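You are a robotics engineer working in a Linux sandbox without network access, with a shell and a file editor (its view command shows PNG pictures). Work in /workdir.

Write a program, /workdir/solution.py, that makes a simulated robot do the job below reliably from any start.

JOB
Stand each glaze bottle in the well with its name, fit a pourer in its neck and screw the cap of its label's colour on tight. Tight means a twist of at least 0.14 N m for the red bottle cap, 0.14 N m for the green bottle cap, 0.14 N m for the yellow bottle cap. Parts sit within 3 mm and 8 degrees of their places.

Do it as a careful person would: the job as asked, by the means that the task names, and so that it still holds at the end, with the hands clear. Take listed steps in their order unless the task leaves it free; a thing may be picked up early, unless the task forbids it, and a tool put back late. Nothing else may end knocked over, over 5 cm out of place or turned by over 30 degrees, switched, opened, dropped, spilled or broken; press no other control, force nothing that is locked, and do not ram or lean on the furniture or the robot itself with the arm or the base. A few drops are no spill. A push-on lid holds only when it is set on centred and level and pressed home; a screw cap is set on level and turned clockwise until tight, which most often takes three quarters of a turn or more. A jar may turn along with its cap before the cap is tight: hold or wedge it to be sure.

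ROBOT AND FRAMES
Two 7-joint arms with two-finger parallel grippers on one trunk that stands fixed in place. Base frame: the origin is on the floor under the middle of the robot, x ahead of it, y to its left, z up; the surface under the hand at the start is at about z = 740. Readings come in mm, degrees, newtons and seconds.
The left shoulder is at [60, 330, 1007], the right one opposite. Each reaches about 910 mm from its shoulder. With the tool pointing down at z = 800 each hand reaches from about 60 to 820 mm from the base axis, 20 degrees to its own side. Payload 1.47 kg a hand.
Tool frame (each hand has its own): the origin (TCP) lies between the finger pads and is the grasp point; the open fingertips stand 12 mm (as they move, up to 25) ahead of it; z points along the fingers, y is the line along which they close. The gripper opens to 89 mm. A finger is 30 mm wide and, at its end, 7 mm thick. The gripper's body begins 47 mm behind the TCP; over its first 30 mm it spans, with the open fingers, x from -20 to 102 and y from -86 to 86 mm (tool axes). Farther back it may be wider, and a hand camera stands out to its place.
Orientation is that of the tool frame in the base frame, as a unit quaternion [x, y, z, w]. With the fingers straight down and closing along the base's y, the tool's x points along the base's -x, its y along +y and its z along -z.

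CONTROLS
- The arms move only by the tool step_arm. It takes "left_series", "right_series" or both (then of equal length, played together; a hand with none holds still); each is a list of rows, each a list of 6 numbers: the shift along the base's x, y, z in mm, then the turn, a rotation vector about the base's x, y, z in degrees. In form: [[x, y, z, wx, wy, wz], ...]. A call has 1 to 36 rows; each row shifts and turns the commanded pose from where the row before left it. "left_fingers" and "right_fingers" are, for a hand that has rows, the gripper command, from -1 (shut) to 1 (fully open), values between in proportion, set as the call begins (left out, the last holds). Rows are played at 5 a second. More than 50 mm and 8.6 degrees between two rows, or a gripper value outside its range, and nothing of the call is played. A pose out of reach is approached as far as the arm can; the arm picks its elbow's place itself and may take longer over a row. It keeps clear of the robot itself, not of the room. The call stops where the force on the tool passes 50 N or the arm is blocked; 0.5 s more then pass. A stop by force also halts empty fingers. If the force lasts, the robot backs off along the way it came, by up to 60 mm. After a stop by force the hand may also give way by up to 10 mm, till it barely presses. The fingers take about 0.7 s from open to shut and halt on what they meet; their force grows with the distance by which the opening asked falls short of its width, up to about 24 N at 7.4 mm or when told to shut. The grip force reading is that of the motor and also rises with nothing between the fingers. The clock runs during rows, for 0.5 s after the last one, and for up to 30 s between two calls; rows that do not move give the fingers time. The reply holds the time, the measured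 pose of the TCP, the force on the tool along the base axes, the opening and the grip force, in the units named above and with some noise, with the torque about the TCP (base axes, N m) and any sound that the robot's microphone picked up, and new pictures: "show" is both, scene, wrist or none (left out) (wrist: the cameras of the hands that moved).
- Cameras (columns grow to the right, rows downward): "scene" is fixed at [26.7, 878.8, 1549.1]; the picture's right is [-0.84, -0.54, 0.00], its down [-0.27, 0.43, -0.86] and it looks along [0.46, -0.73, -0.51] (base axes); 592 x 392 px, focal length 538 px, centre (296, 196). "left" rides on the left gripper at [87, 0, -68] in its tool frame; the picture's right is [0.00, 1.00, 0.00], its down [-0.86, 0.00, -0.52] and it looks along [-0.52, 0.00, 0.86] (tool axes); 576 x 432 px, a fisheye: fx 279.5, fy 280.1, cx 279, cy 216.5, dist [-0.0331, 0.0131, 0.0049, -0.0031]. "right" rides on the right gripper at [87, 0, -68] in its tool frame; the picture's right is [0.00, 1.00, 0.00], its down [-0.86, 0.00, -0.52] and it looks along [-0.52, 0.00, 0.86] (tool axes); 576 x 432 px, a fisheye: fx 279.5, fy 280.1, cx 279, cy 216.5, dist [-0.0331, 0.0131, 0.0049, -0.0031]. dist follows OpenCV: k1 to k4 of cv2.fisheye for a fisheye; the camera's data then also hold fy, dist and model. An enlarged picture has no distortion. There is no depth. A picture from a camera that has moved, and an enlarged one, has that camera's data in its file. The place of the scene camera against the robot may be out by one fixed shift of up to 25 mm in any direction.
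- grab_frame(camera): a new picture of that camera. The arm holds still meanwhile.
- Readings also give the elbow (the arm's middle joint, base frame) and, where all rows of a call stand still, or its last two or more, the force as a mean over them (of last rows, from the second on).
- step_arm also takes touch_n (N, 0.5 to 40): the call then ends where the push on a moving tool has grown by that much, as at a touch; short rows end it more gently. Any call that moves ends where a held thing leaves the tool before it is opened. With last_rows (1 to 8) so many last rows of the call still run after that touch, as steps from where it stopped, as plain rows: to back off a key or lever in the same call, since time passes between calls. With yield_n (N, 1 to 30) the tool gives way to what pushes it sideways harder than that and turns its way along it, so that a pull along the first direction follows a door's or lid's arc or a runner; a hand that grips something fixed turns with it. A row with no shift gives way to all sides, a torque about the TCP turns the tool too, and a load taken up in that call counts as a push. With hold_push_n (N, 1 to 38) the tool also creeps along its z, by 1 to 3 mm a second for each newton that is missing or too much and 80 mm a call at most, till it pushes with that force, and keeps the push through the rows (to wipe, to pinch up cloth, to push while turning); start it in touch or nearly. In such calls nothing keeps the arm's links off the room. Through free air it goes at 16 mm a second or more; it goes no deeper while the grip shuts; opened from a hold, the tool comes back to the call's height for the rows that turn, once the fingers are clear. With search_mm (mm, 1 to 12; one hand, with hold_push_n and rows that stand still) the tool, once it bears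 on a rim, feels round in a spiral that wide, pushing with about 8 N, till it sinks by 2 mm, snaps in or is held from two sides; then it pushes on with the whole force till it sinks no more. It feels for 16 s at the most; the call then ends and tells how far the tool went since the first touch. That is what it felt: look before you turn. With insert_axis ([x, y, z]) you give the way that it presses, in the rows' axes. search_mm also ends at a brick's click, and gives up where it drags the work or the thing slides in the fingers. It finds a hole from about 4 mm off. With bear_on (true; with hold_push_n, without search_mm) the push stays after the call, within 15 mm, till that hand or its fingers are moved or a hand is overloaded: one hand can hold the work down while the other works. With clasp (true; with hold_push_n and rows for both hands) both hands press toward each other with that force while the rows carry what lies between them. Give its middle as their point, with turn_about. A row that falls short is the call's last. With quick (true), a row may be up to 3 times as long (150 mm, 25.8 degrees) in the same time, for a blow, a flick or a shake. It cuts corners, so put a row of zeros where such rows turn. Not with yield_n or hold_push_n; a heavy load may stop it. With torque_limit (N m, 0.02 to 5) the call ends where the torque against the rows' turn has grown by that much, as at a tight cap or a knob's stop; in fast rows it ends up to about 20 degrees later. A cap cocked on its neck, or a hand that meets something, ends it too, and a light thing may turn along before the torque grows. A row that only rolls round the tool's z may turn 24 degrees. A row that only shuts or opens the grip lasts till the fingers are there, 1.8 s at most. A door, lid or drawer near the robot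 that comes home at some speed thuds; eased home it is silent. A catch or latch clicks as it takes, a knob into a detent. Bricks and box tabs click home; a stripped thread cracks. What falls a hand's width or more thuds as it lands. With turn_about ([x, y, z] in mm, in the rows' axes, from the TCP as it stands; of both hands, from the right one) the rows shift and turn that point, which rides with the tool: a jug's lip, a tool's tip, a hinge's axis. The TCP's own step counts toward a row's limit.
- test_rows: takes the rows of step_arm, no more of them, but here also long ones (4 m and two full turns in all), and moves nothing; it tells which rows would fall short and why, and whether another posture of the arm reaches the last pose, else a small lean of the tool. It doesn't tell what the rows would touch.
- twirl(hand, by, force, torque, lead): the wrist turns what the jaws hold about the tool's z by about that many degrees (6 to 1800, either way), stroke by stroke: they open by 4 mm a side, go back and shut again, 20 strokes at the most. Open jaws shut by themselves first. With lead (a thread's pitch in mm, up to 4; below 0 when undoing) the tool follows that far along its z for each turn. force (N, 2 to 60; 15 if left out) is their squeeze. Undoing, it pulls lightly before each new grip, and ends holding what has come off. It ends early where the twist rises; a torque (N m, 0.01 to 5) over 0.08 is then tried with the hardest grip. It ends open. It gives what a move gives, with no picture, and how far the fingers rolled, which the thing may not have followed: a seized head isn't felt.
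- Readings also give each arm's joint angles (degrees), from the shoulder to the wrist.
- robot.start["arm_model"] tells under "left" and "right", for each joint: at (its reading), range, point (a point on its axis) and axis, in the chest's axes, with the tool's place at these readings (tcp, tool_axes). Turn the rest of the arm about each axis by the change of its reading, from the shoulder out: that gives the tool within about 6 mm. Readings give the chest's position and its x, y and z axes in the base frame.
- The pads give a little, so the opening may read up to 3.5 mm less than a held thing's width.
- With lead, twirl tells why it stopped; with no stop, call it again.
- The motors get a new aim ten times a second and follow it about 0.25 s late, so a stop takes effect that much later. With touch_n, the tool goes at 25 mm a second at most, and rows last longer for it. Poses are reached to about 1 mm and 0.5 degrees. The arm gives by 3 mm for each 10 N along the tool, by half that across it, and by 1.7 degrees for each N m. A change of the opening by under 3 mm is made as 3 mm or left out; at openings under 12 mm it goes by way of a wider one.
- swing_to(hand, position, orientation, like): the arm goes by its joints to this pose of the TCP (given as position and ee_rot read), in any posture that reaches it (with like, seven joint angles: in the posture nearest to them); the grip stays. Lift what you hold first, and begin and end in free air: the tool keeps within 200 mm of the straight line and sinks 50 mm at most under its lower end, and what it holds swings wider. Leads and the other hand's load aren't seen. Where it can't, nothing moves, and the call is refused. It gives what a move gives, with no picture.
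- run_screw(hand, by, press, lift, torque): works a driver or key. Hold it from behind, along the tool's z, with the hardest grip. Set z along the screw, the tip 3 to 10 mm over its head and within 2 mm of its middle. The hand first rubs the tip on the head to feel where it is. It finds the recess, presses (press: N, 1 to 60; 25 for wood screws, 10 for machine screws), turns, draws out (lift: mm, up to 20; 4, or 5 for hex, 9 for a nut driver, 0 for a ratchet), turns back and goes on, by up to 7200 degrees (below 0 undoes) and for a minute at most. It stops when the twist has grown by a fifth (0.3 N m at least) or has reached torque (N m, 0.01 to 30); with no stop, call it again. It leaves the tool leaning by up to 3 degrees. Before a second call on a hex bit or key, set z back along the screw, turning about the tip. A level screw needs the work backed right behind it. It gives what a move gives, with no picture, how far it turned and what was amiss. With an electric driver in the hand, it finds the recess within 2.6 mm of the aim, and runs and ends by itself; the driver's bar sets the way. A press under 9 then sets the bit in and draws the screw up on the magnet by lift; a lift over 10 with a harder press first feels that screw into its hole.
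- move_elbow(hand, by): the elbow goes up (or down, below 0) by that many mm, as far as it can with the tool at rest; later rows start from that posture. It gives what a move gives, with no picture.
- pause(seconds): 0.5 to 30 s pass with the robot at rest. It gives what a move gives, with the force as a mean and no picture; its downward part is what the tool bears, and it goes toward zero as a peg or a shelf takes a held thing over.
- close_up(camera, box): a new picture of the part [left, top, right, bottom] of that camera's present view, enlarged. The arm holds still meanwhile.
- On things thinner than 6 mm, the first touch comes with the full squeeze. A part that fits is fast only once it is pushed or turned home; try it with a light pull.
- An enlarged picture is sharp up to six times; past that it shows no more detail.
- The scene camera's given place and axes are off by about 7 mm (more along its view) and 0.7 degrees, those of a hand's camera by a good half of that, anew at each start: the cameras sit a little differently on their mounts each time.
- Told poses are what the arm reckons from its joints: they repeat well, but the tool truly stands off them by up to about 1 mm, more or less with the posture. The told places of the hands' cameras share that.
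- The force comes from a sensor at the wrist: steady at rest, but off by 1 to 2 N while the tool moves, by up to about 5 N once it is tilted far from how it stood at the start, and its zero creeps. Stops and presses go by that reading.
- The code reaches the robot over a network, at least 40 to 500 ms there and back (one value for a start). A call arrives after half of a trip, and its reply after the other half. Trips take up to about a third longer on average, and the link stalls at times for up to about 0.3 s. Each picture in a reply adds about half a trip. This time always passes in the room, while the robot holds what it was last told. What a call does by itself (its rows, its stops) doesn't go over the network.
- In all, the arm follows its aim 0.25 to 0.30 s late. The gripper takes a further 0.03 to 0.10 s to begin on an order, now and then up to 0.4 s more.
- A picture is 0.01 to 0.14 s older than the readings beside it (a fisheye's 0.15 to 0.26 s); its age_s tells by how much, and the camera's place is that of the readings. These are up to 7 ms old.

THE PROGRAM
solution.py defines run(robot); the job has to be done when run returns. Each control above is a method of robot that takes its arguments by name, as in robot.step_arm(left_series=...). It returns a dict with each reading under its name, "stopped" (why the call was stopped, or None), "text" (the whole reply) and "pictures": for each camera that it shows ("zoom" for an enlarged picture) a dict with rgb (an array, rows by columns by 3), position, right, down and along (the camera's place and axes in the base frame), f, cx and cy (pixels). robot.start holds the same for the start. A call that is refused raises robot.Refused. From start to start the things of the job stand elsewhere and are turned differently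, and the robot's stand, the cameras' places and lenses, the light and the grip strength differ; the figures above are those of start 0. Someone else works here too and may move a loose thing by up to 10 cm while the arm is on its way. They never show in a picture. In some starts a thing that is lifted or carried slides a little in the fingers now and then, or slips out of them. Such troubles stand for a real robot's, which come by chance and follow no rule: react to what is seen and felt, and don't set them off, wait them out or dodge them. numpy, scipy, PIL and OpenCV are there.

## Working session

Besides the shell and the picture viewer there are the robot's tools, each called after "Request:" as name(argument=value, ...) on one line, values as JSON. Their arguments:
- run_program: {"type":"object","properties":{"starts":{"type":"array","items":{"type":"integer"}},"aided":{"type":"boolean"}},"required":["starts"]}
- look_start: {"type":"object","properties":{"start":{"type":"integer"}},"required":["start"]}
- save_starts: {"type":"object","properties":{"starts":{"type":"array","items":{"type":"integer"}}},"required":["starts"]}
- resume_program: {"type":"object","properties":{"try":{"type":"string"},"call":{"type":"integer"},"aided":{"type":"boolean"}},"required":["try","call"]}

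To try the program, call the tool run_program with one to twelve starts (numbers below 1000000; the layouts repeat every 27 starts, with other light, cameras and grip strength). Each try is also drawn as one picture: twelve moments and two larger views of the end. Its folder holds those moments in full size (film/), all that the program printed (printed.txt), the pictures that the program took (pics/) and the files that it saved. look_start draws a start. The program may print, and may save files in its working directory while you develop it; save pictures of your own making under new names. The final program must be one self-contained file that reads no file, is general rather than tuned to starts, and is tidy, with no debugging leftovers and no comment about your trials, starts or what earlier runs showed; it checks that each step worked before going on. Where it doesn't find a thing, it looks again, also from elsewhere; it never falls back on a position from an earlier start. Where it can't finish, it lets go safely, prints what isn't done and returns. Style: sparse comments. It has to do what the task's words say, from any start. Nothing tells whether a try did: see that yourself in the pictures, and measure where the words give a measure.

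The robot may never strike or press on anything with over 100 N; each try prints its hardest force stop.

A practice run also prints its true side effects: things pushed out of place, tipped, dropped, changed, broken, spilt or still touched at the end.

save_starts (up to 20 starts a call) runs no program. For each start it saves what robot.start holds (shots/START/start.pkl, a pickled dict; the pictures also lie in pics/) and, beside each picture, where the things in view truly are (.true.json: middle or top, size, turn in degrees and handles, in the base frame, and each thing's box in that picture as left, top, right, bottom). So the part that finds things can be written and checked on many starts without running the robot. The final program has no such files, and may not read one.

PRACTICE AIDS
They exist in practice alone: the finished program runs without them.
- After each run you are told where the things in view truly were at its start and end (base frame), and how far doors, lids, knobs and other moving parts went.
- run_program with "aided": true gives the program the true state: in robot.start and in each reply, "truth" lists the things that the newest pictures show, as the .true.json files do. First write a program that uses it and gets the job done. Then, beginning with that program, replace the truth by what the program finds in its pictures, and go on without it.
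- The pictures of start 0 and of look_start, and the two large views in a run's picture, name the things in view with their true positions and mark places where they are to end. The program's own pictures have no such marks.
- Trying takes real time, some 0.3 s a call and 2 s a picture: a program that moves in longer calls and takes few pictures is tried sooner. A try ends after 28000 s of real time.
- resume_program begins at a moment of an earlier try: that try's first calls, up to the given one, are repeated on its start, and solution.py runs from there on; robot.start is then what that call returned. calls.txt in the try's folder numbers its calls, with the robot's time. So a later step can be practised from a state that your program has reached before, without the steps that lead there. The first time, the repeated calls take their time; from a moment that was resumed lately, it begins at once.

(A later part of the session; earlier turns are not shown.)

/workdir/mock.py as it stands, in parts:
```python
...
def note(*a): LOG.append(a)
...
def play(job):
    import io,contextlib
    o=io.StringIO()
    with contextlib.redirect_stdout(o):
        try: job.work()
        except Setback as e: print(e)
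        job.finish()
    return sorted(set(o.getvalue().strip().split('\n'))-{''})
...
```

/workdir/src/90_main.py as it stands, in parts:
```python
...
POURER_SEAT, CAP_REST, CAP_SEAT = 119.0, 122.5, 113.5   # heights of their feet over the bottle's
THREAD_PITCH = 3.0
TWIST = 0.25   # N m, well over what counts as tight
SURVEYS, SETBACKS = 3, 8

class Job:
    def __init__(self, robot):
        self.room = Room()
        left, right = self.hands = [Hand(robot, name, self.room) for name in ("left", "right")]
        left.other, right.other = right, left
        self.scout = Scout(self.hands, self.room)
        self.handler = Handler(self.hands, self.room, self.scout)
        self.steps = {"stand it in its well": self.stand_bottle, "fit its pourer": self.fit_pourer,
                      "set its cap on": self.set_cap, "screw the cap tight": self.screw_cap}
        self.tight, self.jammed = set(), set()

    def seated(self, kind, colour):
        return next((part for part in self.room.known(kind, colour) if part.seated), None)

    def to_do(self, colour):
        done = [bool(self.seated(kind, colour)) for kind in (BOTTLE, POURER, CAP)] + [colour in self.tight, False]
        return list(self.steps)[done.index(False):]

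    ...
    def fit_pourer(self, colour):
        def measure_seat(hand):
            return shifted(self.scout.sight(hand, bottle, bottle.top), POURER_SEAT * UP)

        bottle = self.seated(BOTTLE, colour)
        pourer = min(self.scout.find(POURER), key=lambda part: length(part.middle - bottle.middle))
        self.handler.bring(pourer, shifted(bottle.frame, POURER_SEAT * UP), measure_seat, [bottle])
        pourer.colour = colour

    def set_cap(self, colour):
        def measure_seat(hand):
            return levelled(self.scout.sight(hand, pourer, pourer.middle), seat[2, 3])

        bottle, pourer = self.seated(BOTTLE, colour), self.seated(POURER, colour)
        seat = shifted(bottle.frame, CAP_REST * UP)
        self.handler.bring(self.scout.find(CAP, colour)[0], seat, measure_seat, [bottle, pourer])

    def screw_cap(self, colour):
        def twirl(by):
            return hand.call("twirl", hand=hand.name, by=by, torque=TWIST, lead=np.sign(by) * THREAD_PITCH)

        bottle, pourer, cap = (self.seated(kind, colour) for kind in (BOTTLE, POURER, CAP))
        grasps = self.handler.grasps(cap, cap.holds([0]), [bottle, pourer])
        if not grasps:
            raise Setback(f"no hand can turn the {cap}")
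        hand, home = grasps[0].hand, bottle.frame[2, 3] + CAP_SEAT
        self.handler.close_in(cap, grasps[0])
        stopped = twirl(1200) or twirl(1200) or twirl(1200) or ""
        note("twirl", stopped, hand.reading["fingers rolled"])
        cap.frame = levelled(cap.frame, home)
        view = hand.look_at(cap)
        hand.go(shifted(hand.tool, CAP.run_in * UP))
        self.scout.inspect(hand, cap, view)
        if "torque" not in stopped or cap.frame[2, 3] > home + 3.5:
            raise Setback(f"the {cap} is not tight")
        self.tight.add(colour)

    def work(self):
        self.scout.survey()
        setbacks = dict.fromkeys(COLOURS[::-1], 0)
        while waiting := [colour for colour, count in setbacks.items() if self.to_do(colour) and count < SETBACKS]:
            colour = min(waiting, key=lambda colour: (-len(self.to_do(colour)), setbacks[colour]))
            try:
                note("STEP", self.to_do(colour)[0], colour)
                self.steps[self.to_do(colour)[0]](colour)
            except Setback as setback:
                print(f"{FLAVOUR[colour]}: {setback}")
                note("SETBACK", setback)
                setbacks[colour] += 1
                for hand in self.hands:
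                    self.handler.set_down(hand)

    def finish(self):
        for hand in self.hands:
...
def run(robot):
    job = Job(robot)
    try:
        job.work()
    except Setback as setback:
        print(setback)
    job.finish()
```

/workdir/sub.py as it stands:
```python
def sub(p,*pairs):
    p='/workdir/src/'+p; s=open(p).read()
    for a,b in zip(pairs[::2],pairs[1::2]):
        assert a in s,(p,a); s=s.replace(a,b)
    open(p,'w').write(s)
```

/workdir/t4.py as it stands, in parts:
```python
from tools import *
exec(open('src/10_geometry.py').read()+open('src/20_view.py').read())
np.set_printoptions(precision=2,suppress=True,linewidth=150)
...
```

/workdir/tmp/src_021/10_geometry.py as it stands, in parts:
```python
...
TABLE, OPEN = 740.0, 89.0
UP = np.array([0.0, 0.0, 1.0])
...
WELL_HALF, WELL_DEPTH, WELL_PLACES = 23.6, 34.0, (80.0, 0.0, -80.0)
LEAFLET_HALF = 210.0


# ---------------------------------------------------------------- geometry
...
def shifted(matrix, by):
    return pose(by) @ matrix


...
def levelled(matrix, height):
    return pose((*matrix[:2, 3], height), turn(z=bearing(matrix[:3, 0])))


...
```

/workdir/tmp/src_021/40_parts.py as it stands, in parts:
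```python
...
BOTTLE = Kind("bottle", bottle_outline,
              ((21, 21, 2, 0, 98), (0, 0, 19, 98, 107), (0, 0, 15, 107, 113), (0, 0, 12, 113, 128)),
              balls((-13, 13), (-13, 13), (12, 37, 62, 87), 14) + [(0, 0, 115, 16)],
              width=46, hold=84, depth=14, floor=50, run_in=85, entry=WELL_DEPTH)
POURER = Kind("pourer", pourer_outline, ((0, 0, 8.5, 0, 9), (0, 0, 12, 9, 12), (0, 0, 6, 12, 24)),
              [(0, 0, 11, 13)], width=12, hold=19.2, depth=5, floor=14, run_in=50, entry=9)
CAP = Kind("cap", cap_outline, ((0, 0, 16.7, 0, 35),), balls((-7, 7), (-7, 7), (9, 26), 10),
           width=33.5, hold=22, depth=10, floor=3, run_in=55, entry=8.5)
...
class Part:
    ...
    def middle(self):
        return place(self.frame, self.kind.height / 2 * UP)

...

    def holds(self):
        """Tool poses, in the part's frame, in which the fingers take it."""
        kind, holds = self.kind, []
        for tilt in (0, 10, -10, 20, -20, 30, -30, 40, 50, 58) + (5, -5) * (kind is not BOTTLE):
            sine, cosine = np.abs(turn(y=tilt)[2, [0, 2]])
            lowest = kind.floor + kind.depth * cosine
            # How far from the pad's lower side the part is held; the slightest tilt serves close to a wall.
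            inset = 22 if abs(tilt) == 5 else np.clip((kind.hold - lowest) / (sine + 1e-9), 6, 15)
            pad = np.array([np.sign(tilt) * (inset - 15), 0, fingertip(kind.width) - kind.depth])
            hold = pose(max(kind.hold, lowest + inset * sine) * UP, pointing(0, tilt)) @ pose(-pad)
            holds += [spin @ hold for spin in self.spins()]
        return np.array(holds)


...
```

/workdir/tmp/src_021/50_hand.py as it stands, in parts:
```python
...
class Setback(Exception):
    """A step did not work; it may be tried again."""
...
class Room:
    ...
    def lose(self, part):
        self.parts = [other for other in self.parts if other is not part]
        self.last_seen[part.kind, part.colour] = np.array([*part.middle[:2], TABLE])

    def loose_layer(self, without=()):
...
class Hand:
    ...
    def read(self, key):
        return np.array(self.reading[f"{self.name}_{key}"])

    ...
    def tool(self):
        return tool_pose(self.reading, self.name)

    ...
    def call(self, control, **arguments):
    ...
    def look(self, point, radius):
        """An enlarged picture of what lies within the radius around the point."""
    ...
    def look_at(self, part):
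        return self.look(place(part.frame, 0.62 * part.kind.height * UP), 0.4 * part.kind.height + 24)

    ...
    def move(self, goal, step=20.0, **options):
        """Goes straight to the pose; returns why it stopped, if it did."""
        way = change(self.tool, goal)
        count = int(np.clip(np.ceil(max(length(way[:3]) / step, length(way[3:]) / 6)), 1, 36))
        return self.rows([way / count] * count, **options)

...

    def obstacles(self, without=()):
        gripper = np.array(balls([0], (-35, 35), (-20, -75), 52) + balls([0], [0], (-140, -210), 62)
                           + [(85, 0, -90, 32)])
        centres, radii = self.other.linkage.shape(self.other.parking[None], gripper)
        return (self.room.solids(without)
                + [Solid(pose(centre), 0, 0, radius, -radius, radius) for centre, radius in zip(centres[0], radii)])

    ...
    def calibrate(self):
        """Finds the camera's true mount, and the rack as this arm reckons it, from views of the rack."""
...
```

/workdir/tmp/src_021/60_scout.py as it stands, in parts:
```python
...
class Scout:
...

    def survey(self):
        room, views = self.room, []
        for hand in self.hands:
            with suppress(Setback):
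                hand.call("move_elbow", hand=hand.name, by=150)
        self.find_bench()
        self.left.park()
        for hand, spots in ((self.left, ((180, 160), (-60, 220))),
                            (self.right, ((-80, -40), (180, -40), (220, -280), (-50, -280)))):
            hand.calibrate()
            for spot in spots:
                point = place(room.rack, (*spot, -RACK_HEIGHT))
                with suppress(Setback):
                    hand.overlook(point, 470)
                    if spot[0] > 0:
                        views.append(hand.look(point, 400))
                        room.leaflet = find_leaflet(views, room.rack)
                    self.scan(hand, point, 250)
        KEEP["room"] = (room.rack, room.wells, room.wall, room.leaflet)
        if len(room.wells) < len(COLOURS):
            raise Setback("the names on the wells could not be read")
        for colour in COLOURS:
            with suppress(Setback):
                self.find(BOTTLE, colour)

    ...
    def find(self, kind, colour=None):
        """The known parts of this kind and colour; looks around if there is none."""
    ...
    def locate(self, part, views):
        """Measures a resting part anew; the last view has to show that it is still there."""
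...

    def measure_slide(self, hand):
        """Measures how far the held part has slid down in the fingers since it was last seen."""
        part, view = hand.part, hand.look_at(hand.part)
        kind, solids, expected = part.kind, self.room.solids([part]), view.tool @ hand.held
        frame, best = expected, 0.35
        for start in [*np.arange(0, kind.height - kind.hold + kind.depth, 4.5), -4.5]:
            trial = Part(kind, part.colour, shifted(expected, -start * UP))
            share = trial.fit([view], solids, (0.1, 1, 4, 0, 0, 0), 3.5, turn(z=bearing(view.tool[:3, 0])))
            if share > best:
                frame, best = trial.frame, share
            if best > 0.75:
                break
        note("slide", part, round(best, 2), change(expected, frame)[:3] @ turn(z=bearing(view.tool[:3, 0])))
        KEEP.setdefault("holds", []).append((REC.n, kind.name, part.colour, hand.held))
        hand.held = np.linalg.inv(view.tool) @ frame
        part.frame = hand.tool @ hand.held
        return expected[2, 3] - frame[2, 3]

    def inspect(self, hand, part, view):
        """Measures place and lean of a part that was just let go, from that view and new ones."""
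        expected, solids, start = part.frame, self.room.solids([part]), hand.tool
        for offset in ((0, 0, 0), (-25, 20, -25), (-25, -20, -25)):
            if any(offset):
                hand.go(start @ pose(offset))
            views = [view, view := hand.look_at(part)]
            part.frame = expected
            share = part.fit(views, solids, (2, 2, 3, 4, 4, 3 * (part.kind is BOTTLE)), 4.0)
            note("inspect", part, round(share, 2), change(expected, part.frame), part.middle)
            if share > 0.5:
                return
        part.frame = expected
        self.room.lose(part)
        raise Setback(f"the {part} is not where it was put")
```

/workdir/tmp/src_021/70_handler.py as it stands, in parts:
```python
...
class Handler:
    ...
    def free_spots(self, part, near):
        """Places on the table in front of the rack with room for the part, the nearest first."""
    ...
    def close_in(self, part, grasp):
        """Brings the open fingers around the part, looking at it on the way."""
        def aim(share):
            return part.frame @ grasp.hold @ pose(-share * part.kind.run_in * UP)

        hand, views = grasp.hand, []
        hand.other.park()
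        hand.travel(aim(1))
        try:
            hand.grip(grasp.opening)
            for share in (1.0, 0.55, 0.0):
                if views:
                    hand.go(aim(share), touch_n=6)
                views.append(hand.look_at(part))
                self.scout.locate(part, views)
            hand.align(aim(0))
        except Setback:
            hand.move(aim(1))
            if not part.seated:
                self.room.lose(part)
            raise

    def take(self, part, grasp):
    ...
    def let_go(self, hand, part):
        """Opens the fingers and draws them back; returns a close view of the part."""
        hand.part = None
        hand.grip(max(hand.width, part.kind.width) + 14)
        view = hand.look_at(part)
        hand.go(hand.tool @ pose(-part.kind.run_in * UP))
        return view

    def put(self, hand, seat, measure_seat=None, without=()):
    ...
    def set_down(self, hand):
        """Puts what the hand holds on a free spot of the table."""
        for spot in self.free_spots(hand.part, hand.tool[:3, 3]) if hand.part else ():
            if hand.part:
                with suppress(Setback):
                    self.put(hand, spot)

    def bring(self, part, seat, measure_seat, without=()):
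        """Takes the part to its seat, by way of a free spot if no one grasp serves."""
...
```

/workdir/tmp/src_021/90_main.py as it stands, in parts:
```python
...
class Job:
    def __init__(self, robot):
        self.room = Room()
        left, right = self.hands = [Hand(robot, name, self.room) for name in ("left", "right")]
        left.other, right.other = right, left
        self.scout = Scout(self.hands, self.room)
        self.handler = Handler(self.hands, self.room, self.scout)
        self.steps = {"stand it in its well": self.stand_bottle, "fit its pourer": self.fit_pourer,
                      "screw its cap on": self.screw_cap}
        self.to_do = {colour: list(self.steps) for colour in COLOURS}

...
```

Request:
resume_program(try="021_start27", call=306, aided=true)

```text
start 27: the program ran to its end; ended at 677 s after 12 calls; force stops 0; side effects: gb chilli cap is still touched; picture: runs/023_start27/film.png
truly, at the start (base frame, mm): cherry glaze bottle middle [606.0, 185.0, 804.0], turned -16.0 degrees; white pourer middle [699.0, -72.0, 752.0], turned -61.0 degrees; apple glaze bottle middle [419.0, -77.0, 804.0], turned 162.0 degrees; white pourer middle [712.0, -209.0, 752.0], turned -163.0 degrees; chilli glaze bottle middle [712.0, -137.0, 804.0], turned -55.0 degrees; white pourer middle [525.0, -323.0, 752.0], turned 59.0 degrees; red bottle cap middle [636.0, -312.0, 757.0], turned -153.0 degrees; green bottle cap middle [785.0, -327.0, 757.0], turned 59.0 degrees; yellow bottle cap middle [624.0, -162.0, 757.0], turned 22.0 degrees
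truly, at the end (base frame, mm): cherry glaze bottle middle [526.0, 15.0, 816.0], turned -90.0 degrees; white pourer middle [525.0, -65.0, 883.0], turned -46.0 degrees; apple glaze bottle middle [525.0, -65.0, 816.0], turned 90.0 degrees; white pourer middle [526.0, 15.0, 883.0], turned -149.0 degrees; chilli glaze bottle middle [525.0, -144.0, 816.0], turned -89.0 degrees; white pourer middle [524.0, -145.0, 883.0], turned 29.0 degrees; red bottle cap middle [636.0, -312.0, 757.0], turned -153.0 degrees; green bottle cap middle [785.0, -327.0, 757.0], turned 59.0 degrees; yellow bottle cap middle [523.0, -145.0, 947.0], turned -6.0 degrees; bottling leaflet middle [872.0, -53.0, 873.0], turned -90.0 degrees
shut 486.7 [524.9, -143.8, 911.6] [0.924, -0.383, 0.0, 0.0] 33.1 [-1.0, -0.5, -0.2] [0.02, -0.12, 0.0] None None []
tilt 488.2 [533.1, -141.3, 913.0] [0.92, -0.384, -0.074, 0.02] 33.5 [2.0, 3.0, -1.6] [0.43, -0.68, -0.27] None None []
press 490.0 [533.0, -141.3, 912.9] [0.92, -0.385, -0.072, 0.019] 33.1 [-0.8, 0.2, -0.1] [0.08, -0.23, -0.07] stopped in row 4 (left hand): the force on the tool changed by as much as was asked; the commanded pose now lies on the row's line, as far along as the tool got None ["stopped in row 4 (left hand): the force on the tool changed by as much as was asked; the commanded pose now lies on the row's line, as far along as the tool got"]
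tw 559.0 [537.7, -142.3, 912.6] [-0.495, 0.865, 0.05, -0.066] 49.5 [-0.9, -0.4, -0.1] [0.05, -0.13, -0.01] None 975.0 ['fingers rolled: 975.0', 'strokes: 7']
level 561.2 [531.7, -142.5, 913.1] [-0.496, 0.868, 0.006, 0.009] 57.7 [-0.5, -0.1, -0.1] [0.01, -0.08, -0.01] None None []
tw 586.9 [526.8, -142.9, 912.2] [0.85, -0.526, 0.0, -0.01] 48.8 [-0.5, 0.1, -0.3] [-0.01, -0.07, 0.01] the twist at the wrist rose to the torque asked for 108.0 ['fingers rolled: 108.0', 'strokes: 4', 'stopped: the twist at the wrist rose to the torque asked for']
undo 656.5 [522.5, -145.5, 922.5] [0.525, 0.851, 0.008, 0.0] 50.7 [-0.5, -0.2, 0.0] [0.02, -0.07, 0.01] None -900.0 ['fingers rolled: -900.0', 'strokes: 6']
undo 674.5 [523.6, -145.0, 929.0] [0.526, 0.851, 0.008, 0.0] 33.5 [-0.7, 0.0, -0.3] [0.01, -0.11, 0.0] it has come off its thread and is still held -180.0 ['fingers rolled: -180.0', 'strokes: 2', 'stopped: it has come off its thread and is still held']
up 677.3 [523.6, -144.9, 978.7] [0.526, 0.851, 0.007, -0.001] 33.5 [-0.4, 0.2, -0.5] [-0.02, -0.04, 0.01] None None []
```

```bash
cd /workdir && python3 - <<'EOF'
from sub import sub
sub('90_main.py','''THREAD_PITCH = 3.0
''','','SURVEYS, SETBACKS = 3, 8','SETBACKS = 8',
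'''"set its cap on": self.set_cap, "screw the cap tight": self.screw_cap}''','''"screw its cap on": self.screw_cap}''',
'''        done = [bool(self.seated(kind, colour)) for kind in (BOTTLE, POURER, CAP)] + [colour in self.tight, False]
''','''        done = [bool(self.seated(kind, colour)) for kind in (BOTTLE, POURER)] + [colour in self.tight, False]
''')
s=open('src/90_main.py').read()
a=s.index('    def set_cap'); b=s.index('    def work')
s=s[:a]+'''    def screw_cap(self, colour):
        def measure_seat(hand):
            return levelled(self.scout.sight(hand, pourer, pourer.middle), floor + CAP_REST)

        stack = bottle, pourer = self.seated(BOTTLE, colour), self.seated(POURER, colour)
        cap, floor = self.scout.find(CAP, colour)[0], bottle.frame[2, 3]
        if not cap.seated:
            self.handler.bring(cap, shifted(bottle.frame, CAP_REST * UP), measure_seat, stack)
        cap.frame = levelled(cap.frame, cap.frame[2, 3])
        grasps = self.handler.grasps(cap, cap.holds([0]), stack)
        if not grasps:
            raise Setback(f"no hand can turn the {cap}")
        hand = grasps[0].hand
        self.handler.close_in(cap, grasps[0])
        if colour in self.jammed:
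            self.jammed.remove(colour)
            hand.twirl(-1200, 1.5 * TWIST)
            hand.move(shifted(hand.tool, -15 * UP), step=2.5, touch_n=3)
        stalled = "torque" in hand.twirl(1200, TWIST)
        cap.frame = levelled(cap.frame, floor + CAP_SEAT)
        self.scout.inspect(hand, cap, self.handler.let_go(hand, cap))
        if not stalled:
            raise Setback(f"the {cap} is not tight yet")
        if cap.frame[2, 3] > floor + CAP_SEAT + 3.5:
            self.jammed.add(colour)
            raise Setback(f"the {cap} has jammed")
        self.tight.add(colour)

'''+s[b:]
s=s.replace('''        bottle = self.seated(BOTTLE, colour)
''','''        bottle = self.seated(BOTTLE, colour)
        bottle.frame = levelled(bottle.frame, self.room.rack[2, 3] - WELL_DEPTH)
''')
open('src/90_main.py','w').write(s)
sub('10_geometry.py','LEAFLET_HALF = 210.0\n','LEAFLET_HALF = 210.0\nTHREAD_PITCH = 3.0\n')
sub('40_parts.py','''    def holds(self):
        """Tool poses, in the part's frame, in which the fingers take it."""
        kind, holds = self.kind, []
        for tilt in (0, 10, -10, 20, -20, 30, -30, 40, 50, 58) + (5, -5) * (kind is not BOTTLE):
''','''    def holds(self, tilts=None):
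        """Tool poses, in the part's frame, in which the fingers take it."""
        kind, holds = self.kind, []
        for tilt in tilts or (0, 10, -10, 20, -20, 30, -30, 40, 50, 58) + (5, -5) * (kind is not BOTTLE):
''')
sub('50_hand.py','''    def obstacles(self, without=()):''','''    def twirl(self, by, torque):
        """Turns the cap between the fingers along its thread; returns why that stopped, if it did."""
        for _ in range(3):
            if self.call("twirl", hand=self.name, by=by, torque=torque, lead=THREAD_PITCH * by / abs(by)):
                break
        note("twirl", self.reading["stopped"], self.reading["fingers rolled"])
        return self.reading["stopped"] or ""

    def obstacles(self, without=()):''',
'''        self.parts = [other for other in self.parts if other is not part]
        self.last_seen[part.kind, part.colour] = np.array([*part.middle[:2], TABLE])
''','''        self.parts = [other for other in self.parts if other is not part]
        self.last_seen[part.kind, None if part.kind is POURER else part.colour] = np.array([*part.middle[:2], TABLE])
''')
sub('60_scout.py','''    def measure_slide(self, hand):''','''    def sight(self, hand, part, point):
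        """The pose of a seated part, from a close view of that point on it."""
        view = hand.look(point, 25)
        try:
            return self.locate(part, [view])
        except Setback:
            self.inspect(hand, part, view)
            return levelled(part.frame, part.frame[2, 3])

    def measure_slide(self, hand):''',
'"""Measures place and lean of a part that was just let go, from that view and new ones."""','"""Measures place and lean of a part that was put down, from that view and new ones."""')
sub('70_handler.py','''            if not part.seated:
                self.room.lose(part)
            raise
''','''            if part.seated:
                self.scout.inspect(hand, part, hand.look_at(part))
            else:
                self.room.lose(part)
            raise
''','''        """Puts what the hand holds on a free spot of the table."""
        for spot in self.free_spots(hand.part, hand.tool[:3, 3]) if hand.part else ():
            if hand.part:
                with suppress(Setback):
                    self.put(hand, spot)
''','''        """Puts the held part on a free spot of the table, or else straight down."""
        part = hand.part
        for spot in self.free_spots(part, hand.tool[:3, 3]):
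            with suppress(Setback):
                self.put(hand, spot)
            if not hand.part:
                return
        with suppress(Setback):
            hand.move(shifted(hand.tool, (TABLE - 5 - part.frame[2, 3]) * UP), step=5, touch_n=8)
            self.let_go(hand, part)
        self.room.lose(part)
''')
sub('90_main.py','''                for hand in self.hands:
                    self.handler.set_down(hand)
''','''                for hand in self.hands:
                    if hand.part:
                        self.handler.set_down(hand)
''')
EOF
sed -i 's/^Scout.inspect=.*/Scout.inspect=lambda *a:None/' mock.py; python3 mock.py "[0]" "[0,20]"; ./build.sh
```

```text
2 runs, seconds [27. 36.]
```

```bash
cd /workdir && python3 - <<'EOF'
from sub import sub
sub('90_main.py','''    def work(self):
        self.scout.survey()
''','''    def survey(self):
        for _ in range(SURVEYS):
            try:
                self.scout.survey()
                return True
            except Setback as setback:
                print(setback)
        return False

    def work(self):
''','SETBACKS = 8','SURVEYS, SETBACKS = 3, 8','''    try:
        job.work()
    except Setback as setback:
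        print(setback)
    job.finish()''','''    if job.survey():
        job.work()
    job.finish()''')
sub('60_scout.py','''            hand.calibrate()
''','''            if hand.rack is None:
                hand.calibrate()
''')
s=open('mock.py').read().replace("try: job.work()","try: job.survey(); job.work()"); open('mock.py','w').write(s)
EOF
./build.sh
```

```text
(no output)
```

Request:
run_program(starts=[101,107,112,115,118,124,126,132,133,100,102,103])

```text
start 101: the program ran to its end; ended at 1145 s after 652 calls; force stops 0; side effects: none; picture: runs/024_start101/film.png
truly, at the start (base frame, mm): cherry glaze bottle middle [674.0, 123.0, 804.0], turned -164.0 degrees; white pourer middle [916.0, -290.0, 752.0], turned 16.0 degrees; apple glaze bottle middle [627.0, 244.0, 804.0], turned 166.0 degrees; white pourer middle [671.0, -246.0, 752.0], turned 3.0 degrees; chilli glaze bottle middle [758.0, 55.0, 804.0], turned 72.0 degrees; white pourer middle [559.0, -444.0, 752.0], turned -27.0 degrees; red bottle cap middle [683.0, -54.0, 757.0], turned 68.0 degrees; green bottle cap middle [420.0, -210.0, 757.0], turned -87.0 degrees; yellow bottle cap middle [587.0, -278.0, 757.0], turned -117.0 degrees; ripe cherry middle [583.0, 388.0, 754.0], turned -115.0 degrees; ripe cherry middle [583.0, 441.0, 754.0], turned 178.0 degrees; ripe cherry middle [637.0, 390.0, 754.0], turned 44.0 degrees; shallow cherry dish middle [610.0, 440.0, 746.0], turned -90.0 degrees; ripe cherry middle [637.0, 439.0, 754.0], turned -23.0 degrees; ripe cherry middle [584.0, 493.0, 754.0], turned 111.0 degrees
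truly, at the end (base frame, mm): cherry glaze bottle middle [575.0, 15.0, 816.0], turned 90.0 degrees; white pourer middle [575.0, 16.0, 883.0], turned 45.0 degrees; apple glaze bottle middle [576.0, -64.0, 816.0], turned 180.0 degrees; white pourer middle [576.0, -64.0, 883.0], turned 33.0 degrees; chilli glaze bottle middle [575.0, -144.0, 816.0], turned 0.0 degrees; white pourer middle [367.0, -93.0, 752.0], turned -9.0 degrees; red bottle cap middle [575.0, 15.0, 883.0], turned -157.0 degrees; green bottle cap middle [576.0, -64.0, 883.0], turned -42.0 degrees; yellow bottle cap middle [587.0, -278.0, 757.0], turned -117.0 degrees; ripe cherry middle [583.0, 388.0, 754.0], turned -115.0 degrees; ripe cherry middle [583.0, 441.0, 754.0], turned 178.0 degrees; ripe cherry middle [637.0, 390.0, 754.0], turned 44.0 degrees; ripe cherry middle [584.0, 493.0, 754.0], turned 111.0 degrees; shallow cherry dish middle [610.0, 440.0, 746.0], turned -90.0 degrees; ripe cherry middle [637.0, 439.0, 754.0], turned -23.0 degrees
chilli: the yellow bottle left the fingers
chilli: the white pourer does not go in
chilli: no white pourer is in sight
chilli: no white pourer is in sight
chilli: no white pourer is in sight
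chilli: no white pourer is in sight
chilli: no white pourer is in sight
chilli: no white pourer is in sight
Not done for the chilli bottle: fit its pourer, screw its cap on.

start 107: the program ran to its end; ended at 1099 s after 705 calls; force stops 0; side effects: none; picture: runs/024_start107/film.png
truly, at the start (base frame, mm): cherry glaze bottle middle [700.0, -45.0, 804.0], turned 32.0 degrees; white pourer middle [765.0, -195.0, 752.0], turned -19.0 degrees; apple glaze bottle middle [682.0, 91.0, 804.0], turned 40.0 degrees; white pourer middle [560.0, -260.0, 752.0], turned -121.0 degrees; chilli glaze bottle middle [773.0, 176.0, 804.0], turned 101.0 degrees; white pourer middle [570.0, -413.0, 752.0], turned -4.0 degrees; red bottle cap middle [767.0, -340.0, 757.0], turned 102.0 degrees; green bottle cap middle [855.0, -426.0, 757.0], turned 70.0 degrees; yellow bottle cap middle [721.0, -124.0, 757.0], turned 25.0 degrees; ripe cherry middle [583.0, 388.0, 754.0], turned -115.0 degrees; ripe cherry middle [637.0, 389.0, 754.0], turned 44.0 degrees; ripe cherry middle [583.0, 440.0, 754.0], turned 178.0 degrees; brass thumb nut middle [723.0, 352.0, 759.0], turned -90.0 degrees; shallow cherry dish middle [610.0, 440.0, 746.0], turned -90.0 degrees
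truly, at the end (base frame, mm): cherry glaze bottle middle [575.0, 15.0, 816.0], turned 1.0 degrees; white pourer middle [575.0, 15.0, 883.0], turned 11.0 degrees; apple glaze bottle middle [747.0, 7.0, 763.0], turned 44.0 degrees; white pourer middle [575.0, -145.0, 883.0], turned -104.0 degrees; chilli glaze bottle middle [575.0, -145.0, 816.0], turned 91.0 degrees; white pourer middle [570.0, -413.0, 752.0], turned -4.0 degrees; red bottle cap middle [575.0, 15.0, 883.0], turned -137.0 degrees; green bottle cap middle [855.0, -426.0, 757.0], turned 70.0 degrees; yellow bottle cap middle [575.0, -145.0, 883.0], turned 47.0 degrees; ripe cherry middle [583.0, 388.0, 754.0], turned -115.0 degrees; ripe cherry middle [583.0, 440.0, 754.0], turned 178.0 degrees; ripe cherry middle [637.0, 389.0, 754.0], turned 44.0 degrees; ripe cherry middle [584.0, 493.0, 754.0], turned 111.0 degrees; shallow cherry dish middle [610.0, 440.0, 746.0], turned -90.0 degrees; ripe cherry middle [637.0, 439.0, 754.0], turned -23.0 degrees
apple: the green bottle left the fingers
apple: no green bottle is in sight
apple: no green bottle is in sight
apple: no green bottle is in sight
apple: no green bottle is in sight
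apple: no green bottle is in sight
apple: no green bottle is in sight
apple: no green bottle is in sight
Not done for the apple bottle: stand it in its well, fit its pourer, screw its cap on.

start 112: the program ran to its end; ended at 726 s after 420 calls; force stops 0; side effects: none; picture: runs/024_start112/film.png
truly, at the start (base frame, mm): cherry glaze bottle middle [740.0, 162.0, 804.0], turned 137.0 degrees; white pourer middle [782.0, -242.0, 752.0], turned 13.0 degrees; apple glaze bottle middle [719.0, 32.0, 804.0], turned -128.0 degrees; white pourer middle [421.0, -155.0, 752.0], turned 74.0 degrees; chilli glaze bottle middle [711.0, -77.0, 804.0], turned -114.0 degrees; white pourer middle [638.0, -179.0, 752.0], turned -118.0 degrees; red bottle cap middle [719.0, -183.0, 757.0], turned 57.0 degrees; green bottle cap middle [844.0, -394.0, 757.0], turned 34.0 degrees; yellow bottle cap middle [492.0, -304.0, 757.0], turned 56.0 degrees; ripe cherry middle [583.0, 388.0, 754.0], turned -115.0 degrees; ripe cherry middle [637.0, 389.0, 754.0], turned 44.0 degrees; ripe cherry middle [583.0, 440.0, 754.0], turned 178.0 degrees; brass thumb nut middle [723.0, 352.0, 759.0], turned -90.0 degrees; shallow cherry dish middle [610.0, 440.0, 746.0], turned -90.0 degrees; ripe cherry middle [637.0, 439.0, 754.0], turned -23.0 degrees
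truly, at the end (base frame, mm): cherry glaze bottle middle [575.0, 15.0, 816.0], turned 91.0 degrees; white pourer middle [576.0, 15.0, 883.0], turned 43.0 degrees; apple glaze bottle middle [575.0, -65.0, 816.0], turned 179.0 degrees; white pourer middle [575.0, -65.0, 883.0], turned 100.0 degrees; chilli glaze bottle middle [575.0, -145.0, 816.0], turned -88.0 degrees; red bottle cap middle [575.0, 15.0, 883.0], turned 118.0 degrees; green bottle cap middle [575.0, -65.0, 883.0], turned 137.0 degrees; yellow bottle cap middle [575.0, -145.0, 883.0], turned -2.0 degrees; ripe cherry middle [583.0, 388.0, 754.0], turned -115.0 degrees; ripe cherry middle [583.0, 440.0, 754.0], turned 178.0 degrees; ripe cherry middle [637.0, 389.0, 754.0], turned 44.0 degrees; ripe cherry middle [584.0, 493.0, 754.0], turned 111.0 degrees; shallow cherry dish middle [610.0, 440.0, 746.0], turned -90.0 degrees; ripe cherry middle [637.0, 439.0, 754.0], turned -23.0 degrees

start 115: the program ran to its end; ended at 860 s after 406 calls; force stops 0; side effects: none; picture: runs/024_start115/film.png
truly, at the start (base frame, mm): cherry glaze bottle middle [575.0, 153.0, 804.0], turned 5.0 degrees; white pourer middle [719.0, -156.0, 752.0], turned 107.0 degrees; apple glaze bottle middle [690.0, 78.0, 804.0], turned 141.0 degrees; white pourer middle [455.0, -169.0, 752.0], turned -142.0 degrees; chilli glaze bottle middle [786.0, 31.0, 804.0], turned 164.0 degrees; white pourer middle [784.0, -247.0, 752.0], turned -152.0 degrees; red bottle cap middle [661.0, -277.0, 757.0], turned -179.0 degrees; green bottle cap middle [572.0, -342.0, 757.0], turned -108.0 degrees; yellow bottle cap middle [703.0, -82.0, 757.0], turned -40.0 degrees; ripe cherry middle [583.0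, 388.0, 754.0], turned -115.0 degrees; ripe cherry middle [637.0, 390.0, 754.0], turned 44.0 degrees; ripe cherry middle [583.0, 441.0, 754.0], turned 178.0 degrees; shallow cherry dish middle [610.0, 440.0, 746.0], turned -90.0 degrees; ripe cherry middle [637.0, 439.0, 754.0], turned -23.0 degrees; brass thumb nut middle [723.0, 352.0, 759.0], turned -90.0 degrees; ripe cherry middle [584.0, 493.0, 754.0], turned 111.0 degrees
truly, at the end (base frame, mm): cherry glaze bottle middle [575.0, 16.0, 816.0], turned -90.0 degrees; white pourer middle [575.0, -64.0, 883.0], turned 121.0 degrees; apple glaze bottle middle [575.0, -64.0, 816.0], turned 90.0 degrees; white pourer middle [574.0, -145.0, 883.0], turned -173.0 degrees; chilli glaze bottle middle [575.0, -144.0, 816.0], turned -180.0 degrees; white pourer middle [576.0, 16.0, 883.0], turned -120.0 degrees; red bottle cap middle [575.0, 16.0, 883.0], turned -22.0 degrees; green bottle cap middle [575.0, -64.0, 883.0], turned -107.0 degrees; yellow bottle cap middle [575.0, -144.0, 883.0], turned -159.0 degrees; ripe cherry middle [583.0, 388.0, 754.0], turned -115.0 degrees; ripe cherry middle [583.0, 441.0, 754.0], turned 178.0 degrees; ripe cherry middle [637.0, 390.0, 754.0], turned 44.0 degrees; ripe cherry middle [584.0, 493.0, 754.0], turned 111.0 degrees; shallow cherry dish middle [610.0, 440.0, 746.0], turned -90.0 degrees; ripe cherry middle [637.0, 439.0, 754.0], turned -23.0 degrees

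start 118: the program ran to its end; ended at 925 s after 422 calls; force stops 0; side effects: none; picture: runs/024_start118/film.png
truly, at the start (base frame, mm): cherry glaze bottle middle [582.0, 192.0, 804.0], turned -154.0 degrees; white pourer middle [473.0, -125.0, 752.0], turned 71.0 degrees; apple glaze bottle middle [478.0, 166.0, 804.0], turned -23.0 degrees; white pourer middle [673.0, -20.0, 752.0], turned 27.0 degrees; chilli glaze bottle middle [718.0, 41.0, 804.0], turned -101.0 degrees; white pourer middle [699.0, -240.0, 752.0], turned -139.0 degrees; red bottle cap middle [725.0, -297.0, 757.0], turned -147.0 degrees; green bottle cap middle [743.0, -427.0, 757.0], turned -38.0 degrees; yellow bottle cap middle [810.0, -391.0, 757.0], turned 98.0 degrees; bottling leaflet middle [894.0, -76.0, 873.0], turned -92.0 degrees
truly, at the end (base frame, mm): cherry glaze bottle middle [575.0, 15.0, 816.0], turned 91.0 degrees; white pourer middle [575.0, -146.0, 883.0], turned 27.0 degrees; apple glaze bottle middle [575.0, -65.0, 816.0], turned -88.0 degrees; white pourer middle [575.0, -65.0, 883.0], turned 47.0 degrees; chilli glaze bottle middle [575.0, -146.0, 816.0], turned -90.0 degrees; white pourer middle [575.0, 16.0, 883.0], turned -106.0 degrees; red bottle cap middle [575.0, 15.0, 883.0], turned 14.0 degrees; green bottle cap middle [575.0, -65.0, 883.0], turned -37.0 degrees; yellow bottle cap middle [575.0, -146.0, 883.0], turned 38.0 degrees; ripe cherry middle [583.0, 388.0, 754.0], turned -115.0 degrees; ripe cherry middle [583.0, 441.0, 754.0], turned 178.0 degrees; ripe cherry middle [637.0, 390.0, 754.0], turned 44.0 degrees; ripe cherry middle [584.0, 493.0, 754.0], turned 111.0 degrees; shallow cherry dish middle [610.0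, 440.0, 746.0], turned -90.0 degrees; ripe cherry middle [637.0, 439.0, 754.0], turned -23.0 degrees
apple: the white pourer is not where it was

start 124: the program ran to its end; ended at 721 s after 414 calls; force stops 0; side effects: none; picture: runs/024_start124/film.png
truly, at the start (base frame, mm): cherry glaze bottle middle [744.0, 220.0, 804.0], turned 147.0 degrees; white pourer middle [678.0, -316.0, 752.0], turned -31.0 degrees; apple glaze bottle middle [647.0, 185.0, 804.0], turned 65.0 degrees; white pourer middle [678.0, -86.0, 752.0], turned -128.0 degrees; chilli glaze bottle middle [567.0, 220.0, 804.0], turned 67.0 degrees; white pourer middle [773.0, -208.0, 752.0], turned -21.0 degrees; red bottle cap middle [749.0, 31.0, 757.0], turned -138.0 degrees; green bottle cap middle [637.0, -416.0, 757.0], turned 101.0 degrees; yellow bottle cap middle [700.0, -230.0, 757.0], turned -133.0 degrees; ripe cherry middle [583.0, 388.0, 754.0], turned -115.0 degrees; ripe cherry middle [583.0, 440.0, 754.0], turned 178.0 degrees; ripe cherry middle [637.0, 389.0, 754.0], turned 44.0 degrees; shallow cherry dish middle [610.0, 440.0, 746.0], turned -90.0 degrees; ripe cherry middle [637.0, 439.0, 754.0], turned -23.0 degrees; ripe cherry middle [584.0, 493.0, 754.0], turned 111.0 degrees; brass thumb nut middle [723.0, 352.0, 759.0], turned -90.0 degrees
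truly, at the end (base frame, mm): cherry glaze bottle middle [575.0, 16.0, 816.0], turned 91.0 degrees; white pourer middle [575.0, 15.0, 883.0], turned 45.0 degrees; apple glaze bottle middle [575.0, -65.0, 816.0], turned 0.0 degrees; white pourer middle [575.0, -146.0, 883.0], turned -131.0 degrees; chilli glaze bottle middle [575.0, -145.0, 816.0], turned 92.0 degrees; white pourer middle [575.0, -65.0, 883.0], turned 9.0 degrees; red bottle cap middle [575.0, 16.0, 883.0], turned -62.0 degrees; green bottle cap middle [575.0, -65.0, 883.0], turned -134.0 degrees; yellow bottle cap middle [575.0, -145.0, 883.0], turned 154.0 degrees; ripe cherry middle [583.0, 388.0, 754.0], turned -115.0 degrees; ripe cherry middle [583.0, 440.0, 754.0], turned 178.0 degrees; ripe cherry middle [637.0, 389.0, 754.0], turned 44.0 degrees; ripe cherry middle [584.0, 493.0, 754.0], turned 111.0 degrees; shallow cherry dish middle [610.0, 440.0, 746.0], turned -90.0 degrees; ripe cherry middle [637.0, 439.0, 754.0], turned -23.0 degrees

start 126: the program ran to its end; ended at 778 s after 436 calls; force stops 0; side effects: none; picture: runs/024_start126/film.png
truly, at the start (base frame, mm): cherry glaze bottle middle [695.0, 224.0, 804.0], turned -28.0 degrees; white pourer middle [578.0, -385.0, 752.0], turned 94.0 degrees; apple glaze bottle middle [622.0, 67.0, 804.0], turned 174.0 degrees; white pourer middle [640.0, -6.0, 752.0], turned -145.0 degrees; chilli glaze bottle middle [569.0, 290.0, 804.0], turned -54.0 degrees; white pourer middle [686.0, -367.0, 752.0], turned 180.0 degrees; red bottle cap middle [595.0, -225.0, 757.0], turned 59.0 degrees; green bottle cap middle [680.0, -269.0, 757.0], turned 8.0 degrees; yellow bottle cap middle [386.0, -356.0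, 757.0], turned -166.0 degrees; ripe cherry middle [533.0, 388.0, 754.0], turned -115.0 degrees; ripe cherry middle [587.0, 390.0, 754.0], turned 44.0 degrees; brass thumb nut middle [673.0, 352.0, 759.0], turned -90.0 degrees; ripe cherry middle [533.0, 441.0, 754.0], turned 178.0 degrees
truly, at the end (base frame, mm): cherry glaze bottle middle [525.0, 15.0, 816.0], turned -89.0 degrees; white pourer middle [526.0, -64.0, 883.0], turned 94.0 degrees; apple glaze bottle middle [526.0, -64.0, 816.0], turned 91.0 degrees; white pourer middle [525.0, -145.0, 883.0], turned -158.0 degrees; chilli glaze bottle middle [525.0, -145.0, 816.0], turned -178.0 degrees; white pourer middle [525.0, 15.0, 883.0], turned 166.0 degrees; red bottle cap middle [525.0, 15.0, 883.0], turned 90.0 degrees; green bottle cap middle [526.0, -64.0, 883.0], turned -170.0 degrees; yellow bottle cap middle [525.0, -145.0, 883.0], turned -118.0 degrees; ripe cherry middle [533.0, 388.0, 754.0], turned -115.0 degrees; ripe cherry middle [533.0, 441.0, 754.0], turned 178.0 degrees; ripe cherry middle [587.0, 390.0, 754.0], turned 44.0 degrees; ripe cherry middle [534.0, 493.0, 754.0], turned 111.0 degrees; shallow cherry dish middle [560.0, 440.0, 746.0], turned -90.0 degrees; ripe cherry middle [587.0, 439.0, 754.0], turned -23.0 degrees; ripe cherry middle [585.0, 490.0, 754.0], turned -90.0 degrees
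apple: the green cap is not where it was
cherry: stopped in row 2 (right hand): the force on the tool changed by as much as was asked; the commanded pose now lies on the row's line, as far along as the tool got

start 132: the program ran to its end; ended at 741 s after 412 calls; force stops 0; side effects: none; picture: runs/024_start132/film.png
truly, at the start (base frame, mm): cherry glaze bottle middle [530.0, 155.0, 804.0], turned -18.0 degrees; white pourer middle [726.0, -304.0, 752.0], turned -116.0 degrees; apple glaze bottle middle [672.0, 218.0, 804.0], turned -178.0 degrees; white pourer middle [765.0, 2.0, 752.0], turned -6.0 degrees; chilli glaze bottle middle [682.0, 152.0, 804.0], turned -10.0 degrees; white pourer middle [726.0, -170.0, 752.0], turned 120.0 degrees; red bottle cap middle [457.0, -229.0, 757.0], turned 90.0 degrees; green bottle cap middle [583.0, -253.0, 757.0], turned -75.0 degrees; yellow bottle cap middle [692.0, -85.0, 757.0], turned -79.0 degrees; ripe cherry middle [583.0, 388.0, 754.0], turned -115.0 degrees; ripe cherry middle [637.0, 390.0, 754.0], turned 44.0 degrees; ripe cherry middle [583.0, 441.0, 754.0], turned 178.0 degrees; shallow cherry dish middle [610.0, 440.0, 746.0], turned -90.0 degrees; ripe cherry middle [637.0, 439.0, 754.0], turned -23.0 degrees; brass thumb nut middle [723.0, 352.0, 759.0], turned -90.0 degrees; ripe cherry middle [584.0, 493.0, 754.0], turned 111.0 degrees
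truly, at the end (base frame, mm): cherry glaze bottle middle [575.0, 15.0, 816.0], turned -90.0 degrees; white pourer middle [575.0, 15.0, 883.0], turned -87.0 degrees; apple glaze bottle middle [575.0, -65.0, 816.0], turned 90.0 degrees; white pourer middle [575.0, -65.0, 883.0], turned -9.0 degrees; chilli glaze bottle middle [576.0, -144.0, 816.0], turned 91.0 degrees; white pourer middle [576.0, -145.0, 883.0], turned 120.0 degrees; red bottle cap middle [575.0, 15.0, 883.0], turned -136.0 degrees; green bottle cap middle [575.0, -65.0, 883.0], turned 91.0 degrees; yellow bottle cap middle [576.0, -144.0, 883.0], turned -168.0 degrees; ripe cherry middle [583.0, 388.0, 754.0], turned -115.0 degrees; ripe cherry middle [583.0, 441.0, 754.0], turned 178.0 degrees; ripe cherry middle [584.0, 493.0, 754.0], turned 111.0 degrees; shallow cherry dish middle [610.0, 440.0, 746.0], turned -90.0 degrees; ripe cherry middle [637.0, 439.0, 754.0], turned -23.0 degrees

start 133: the program ran to its end; ended at 816 s after 423 calls; force stops 0; side effects: none; picture: runs/024_start133/film.png
truly, at the start (base frame, mm): cherry glaze bottle middle [468.0, 189.0, 804.0], turned -87.0 degrees; white pourer middle [631.0, -314.0, 752.0], turned -102.0 degrees; apple glaze bottle middle [660.0, 195.0, 804.0], turned -118.0 degrees; white pourer middle [676.0, -70.0, 752.0], turned 47.0 degrees; chilli glaze bottle middle [678.0, -137.0, 804.0], turned -157.0 degrees; white pourer middle [489.0, -248.0, 752.0], turned -117.0 degrees; red bottle cap middle [688.0, -331.0, 757.0], turned 134.0 degrees; green bottle cap middle [666.0, -237.0, 757.0], turned 48.0 degrees; yellow bottle cap middle [767.0, -37.0, 757.0], turned 88.0 degrees; ripe cherry middle [583.0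, 388.0, 754.0], turned -115.0 degrees; ripe cherry middle [637.0, 390.0, 754.0], turned 44.0 degrees; ripe cherry middle [583.0, 441.0, 754.0], turned 178.0 degrees; shallow cherry dish middle [610.0, 440.0, 746.0], turned -90.0 degrees; ripe cherry middle [637.0, 439.0, 754.0], turned -23.0 degrees
truly, at the end (base frame, mm): cherry glaze bottle middle [574.0, 15.0, 816.0], turned -179.0 degrees; white pourer middle [574.0, 15.0, 883.0], turned -26.0 degrees; apple glaze bottle middle [575.0, -64.0, 816.0], turned -179.0 degrees; white pourer middle [576.0, -146.0, 883.0], turned 46.0 degrees; chilli glaze bottle middle [575.0, -145.0, 816.0], turned -180.0 degrees; white pourer middle [574.0, -64.0, 883.0], turned -86.0 degrees; red bottle cap middle [574.0, 15.0, 883.0], turned -59.0 degrees; green bottle cap middle [575.0, -64.0, 883.0], turned 110.0 degrees; yellow bottle cap middle [575.0, -145.0, 883.0], turned 73.0 degrees; ripe cherry middle [583.0, 388.0, 754.0], turned -115.0 degrees; ripe cherry middle [583.0, 441.0, 754.0], turned 178.0 degrees; ripe cherry middle [637.0, 390.0, 754.0], turned 44.0 degrees; ripe cherry middle [584.0, 493.0, 754.0], turned 111.0 degrees; shallow cherry dish middle [610.0, 440.0, 746.0], turned -90.0 degrees; ripe cherry middle [637.0, 439.0, 754.0], turned -23.0 degrees

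start 100: the program ran to its end; ended at 1096 s after 759 calls; force stops 0; side effects: none; picture: runs/024_start100/film.png
truly, at the start (base frame, mm): cherry glaze bottle middle [799.0, -34.0, 804.0], turned -89.0 degrees; white pourer middle [526.0, -174.0, 752.0], turned -132.0 degrees; apple glaze bottle middle [601.0, 157.0, 804.0], turned 138.0 degrees; white pourer middle [494.0, -407.0, 752.0], turned -137.0 degrees; chilli glaze bottle middle [669.0, 45.0, 804.0], turned -91.0 degrees; white pourer middle [870.0, -498.0, 752.0], turned -86.0 degrees; red bottle cap middle [729.0, -117.0, 757.0], turned -36.0 degrees; green bottle cap middle [762.0, -234.0, 757.0], turned 98.0 degrees; yellow bottle cap middle [762.0, -472.0, 757.0], turned 94.0 degrees
truly, at the end (base frame, mm): cherry glaze bottle middle [626.0, -84.0, 816.0], turned -90.0 degrees; white pourer middle [625.0, -244.0, 883.0], turned 106.0 degrees; apple glaze bottle middle [625.0, -166.0, 816.0], turned 0.0 degrees; white pourer middle [487.0, -419.0, 752.0], turned -153.0 degrees; chilli glaze bottle middle [625.0, -245.0, 816.0], turned -90.0 degrees; white pourer middle [625.0, -166.0, 883.0], turned -25.0 degrees; red bottle cap middle [729.0, -117.0, 757.0], turned -36.0 degrees; green bottle cap middle [625.0, -166.0, 883.0], turned -96.0 degrees; yellow bottle cap middle [625.0, -245.0, 883.0], turned 43.0 degrees; ripe cherry middle [633.0, 288.0, 754.0], turned -115.0 degrees; ripe cherry middle [633.0, 341.0, 754.0], turned 178.0 degrees; ripe cherry middle [634.0, 393.0, 754.0], turned 111.0 degrees
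apple: the green bottle left the fingers
cherry: the white pourer left the fingers
cherry: no white pourer is in sight
cherry: no white pourer is in sight
cherry: no white pourer is in sight
cherry: no white pourer is in sight
cherry: no white pourer is in sight
cherry: no white pourer is in sight
cherry: no white pourer is in sight
Not done for the cherry bottle: fit its pourer, screw its cap on.

start 102: the program ran to its end; ended at 794 s after 420 calls; force stops 0; side effects: none; picture: runs/024_start102/film.png
truly, at the start (base frame, mm): cherry glaze bottle middle [785.0, 157.0, 804.0], turned 93.0 degrees; white pourer middle [525.0, -165.0, 752.0], turned -83.0 degrees; apple glaze bottle middle [563.0, 121.0, 804.0], turned 140.0 degrees; white pourer middle [780.0, -69.0, 752.0], turned -5.0 degrees; chilli glaze bottle middle [683.0, 40.0, 804.0], turned -60.0 degrees; white pourer middle [666.0, -331.0, 752.0], turned 86.0 degrees; red bottle cap middle [521.0, -368.0, 757.0], turned 124.0 degrees; green bottle cap middle [723.0, -97.0, 757.0], turned -61.0 degrees; yellow bottle cap middle [637.0, -435.0, 757.0], turned 15.0 degrees
truly, at the end (base frame, mm): cherry glaze bottle middle [625.0, -35.0, 816.0], turned 1.0 degrees; white pourer middle [624.0, -195.0, 883.0], turned -6.0 degrees; apple glaze bottle middle [625.0, -115.0, 816.0], turned 180.0 degrees; white pourer middle [625.0, -115.0, 883.0], turned -9.0 degrees; chilli glaze bottle middle [625.0, -195.0, 816.0], turned -88.0 degrees; white pourer middle [625.0, -36.0, 883.0], turned 116.0 degrees; red bottle cap middle [625.0, -35.0, 883.0], turned -115.0 degrees; green bottle cap middle [625.0, -115.0, 883.0], turned -151.0 degrees; yellow bottle cap middle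 [625.0, -195.0, 883.0], turned 106.0 degrees; ripe cherry middle [633.0, 338.0, 754.0], turned -115.0 degrees; ripe cherry middle [633.0, 390.0, 754.0], turned 178.0 degrees; ripe cherry middle [634.0, 443.0, 754.0], turned 111.0 degrees

start 103: the program ran to its end; ended at 769 s after 442 calls; force stops 0; side effects: none; picture: runs/024_start103/film.png
truly, at the start (base frame, mm): cherry glaze bottle middle [563.0, -75.0, 804.0], turned -71.0 degrees; white pourer middle [586.0, -278.0, 752.0], turned 1.0 degrees; apple glaze bottle middle [726.0, -355.0, 804.0], turned -179.0 degrees; white pourer middle [806.0, -155.0, 752.0], turned 62.0 degrees; chilli glaze bottle middle [720.0, 147.0, 804.0], turned -16.0 degrees; white pourer middle [769.0, -296.0, 752.0], turned 54.0 degrees; red bottle cap middle [570.0, -368.0, 757.0], turned -118.0 degrees; green bottle cap middle [850.0, -375.0, 757.0], turned -35.0 degrees; yellow bottle cap middle [639.0, -467.0, 757.0], turned -10.0 degrees; ripe cherry middle [683.0, 288.0, 754.0], turned -115.0 degrees
truly, at the end (base frame, mm): cherry glaze bottle middle [674.0, -84.0, 816.0], turned 1.0 degrees; white pourer middle [675.0, -246.0, 883.0], turned 31.0 degrees; apple glaze bottle middle [675.0, -165.0, 816.0], turned -90.0 degrees; chilli glaze bottle middle [675.0, -246.0, 816.0], turned -90.0 degrees; white pourer middle [674.0, -84.0, 883.0], turned 70.0 degrees; red bottle cap middle [674.0, -84.0, 883.0], turned -164.0 degrees; green bottle cap middle [675.0, -165.0, 883.0], turned -79.0 degrees; yellow bottle cap middle [675.0, -246.0, 883.0], turned 36.0 degrees
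chilli: the yellow cap is not where it was
```

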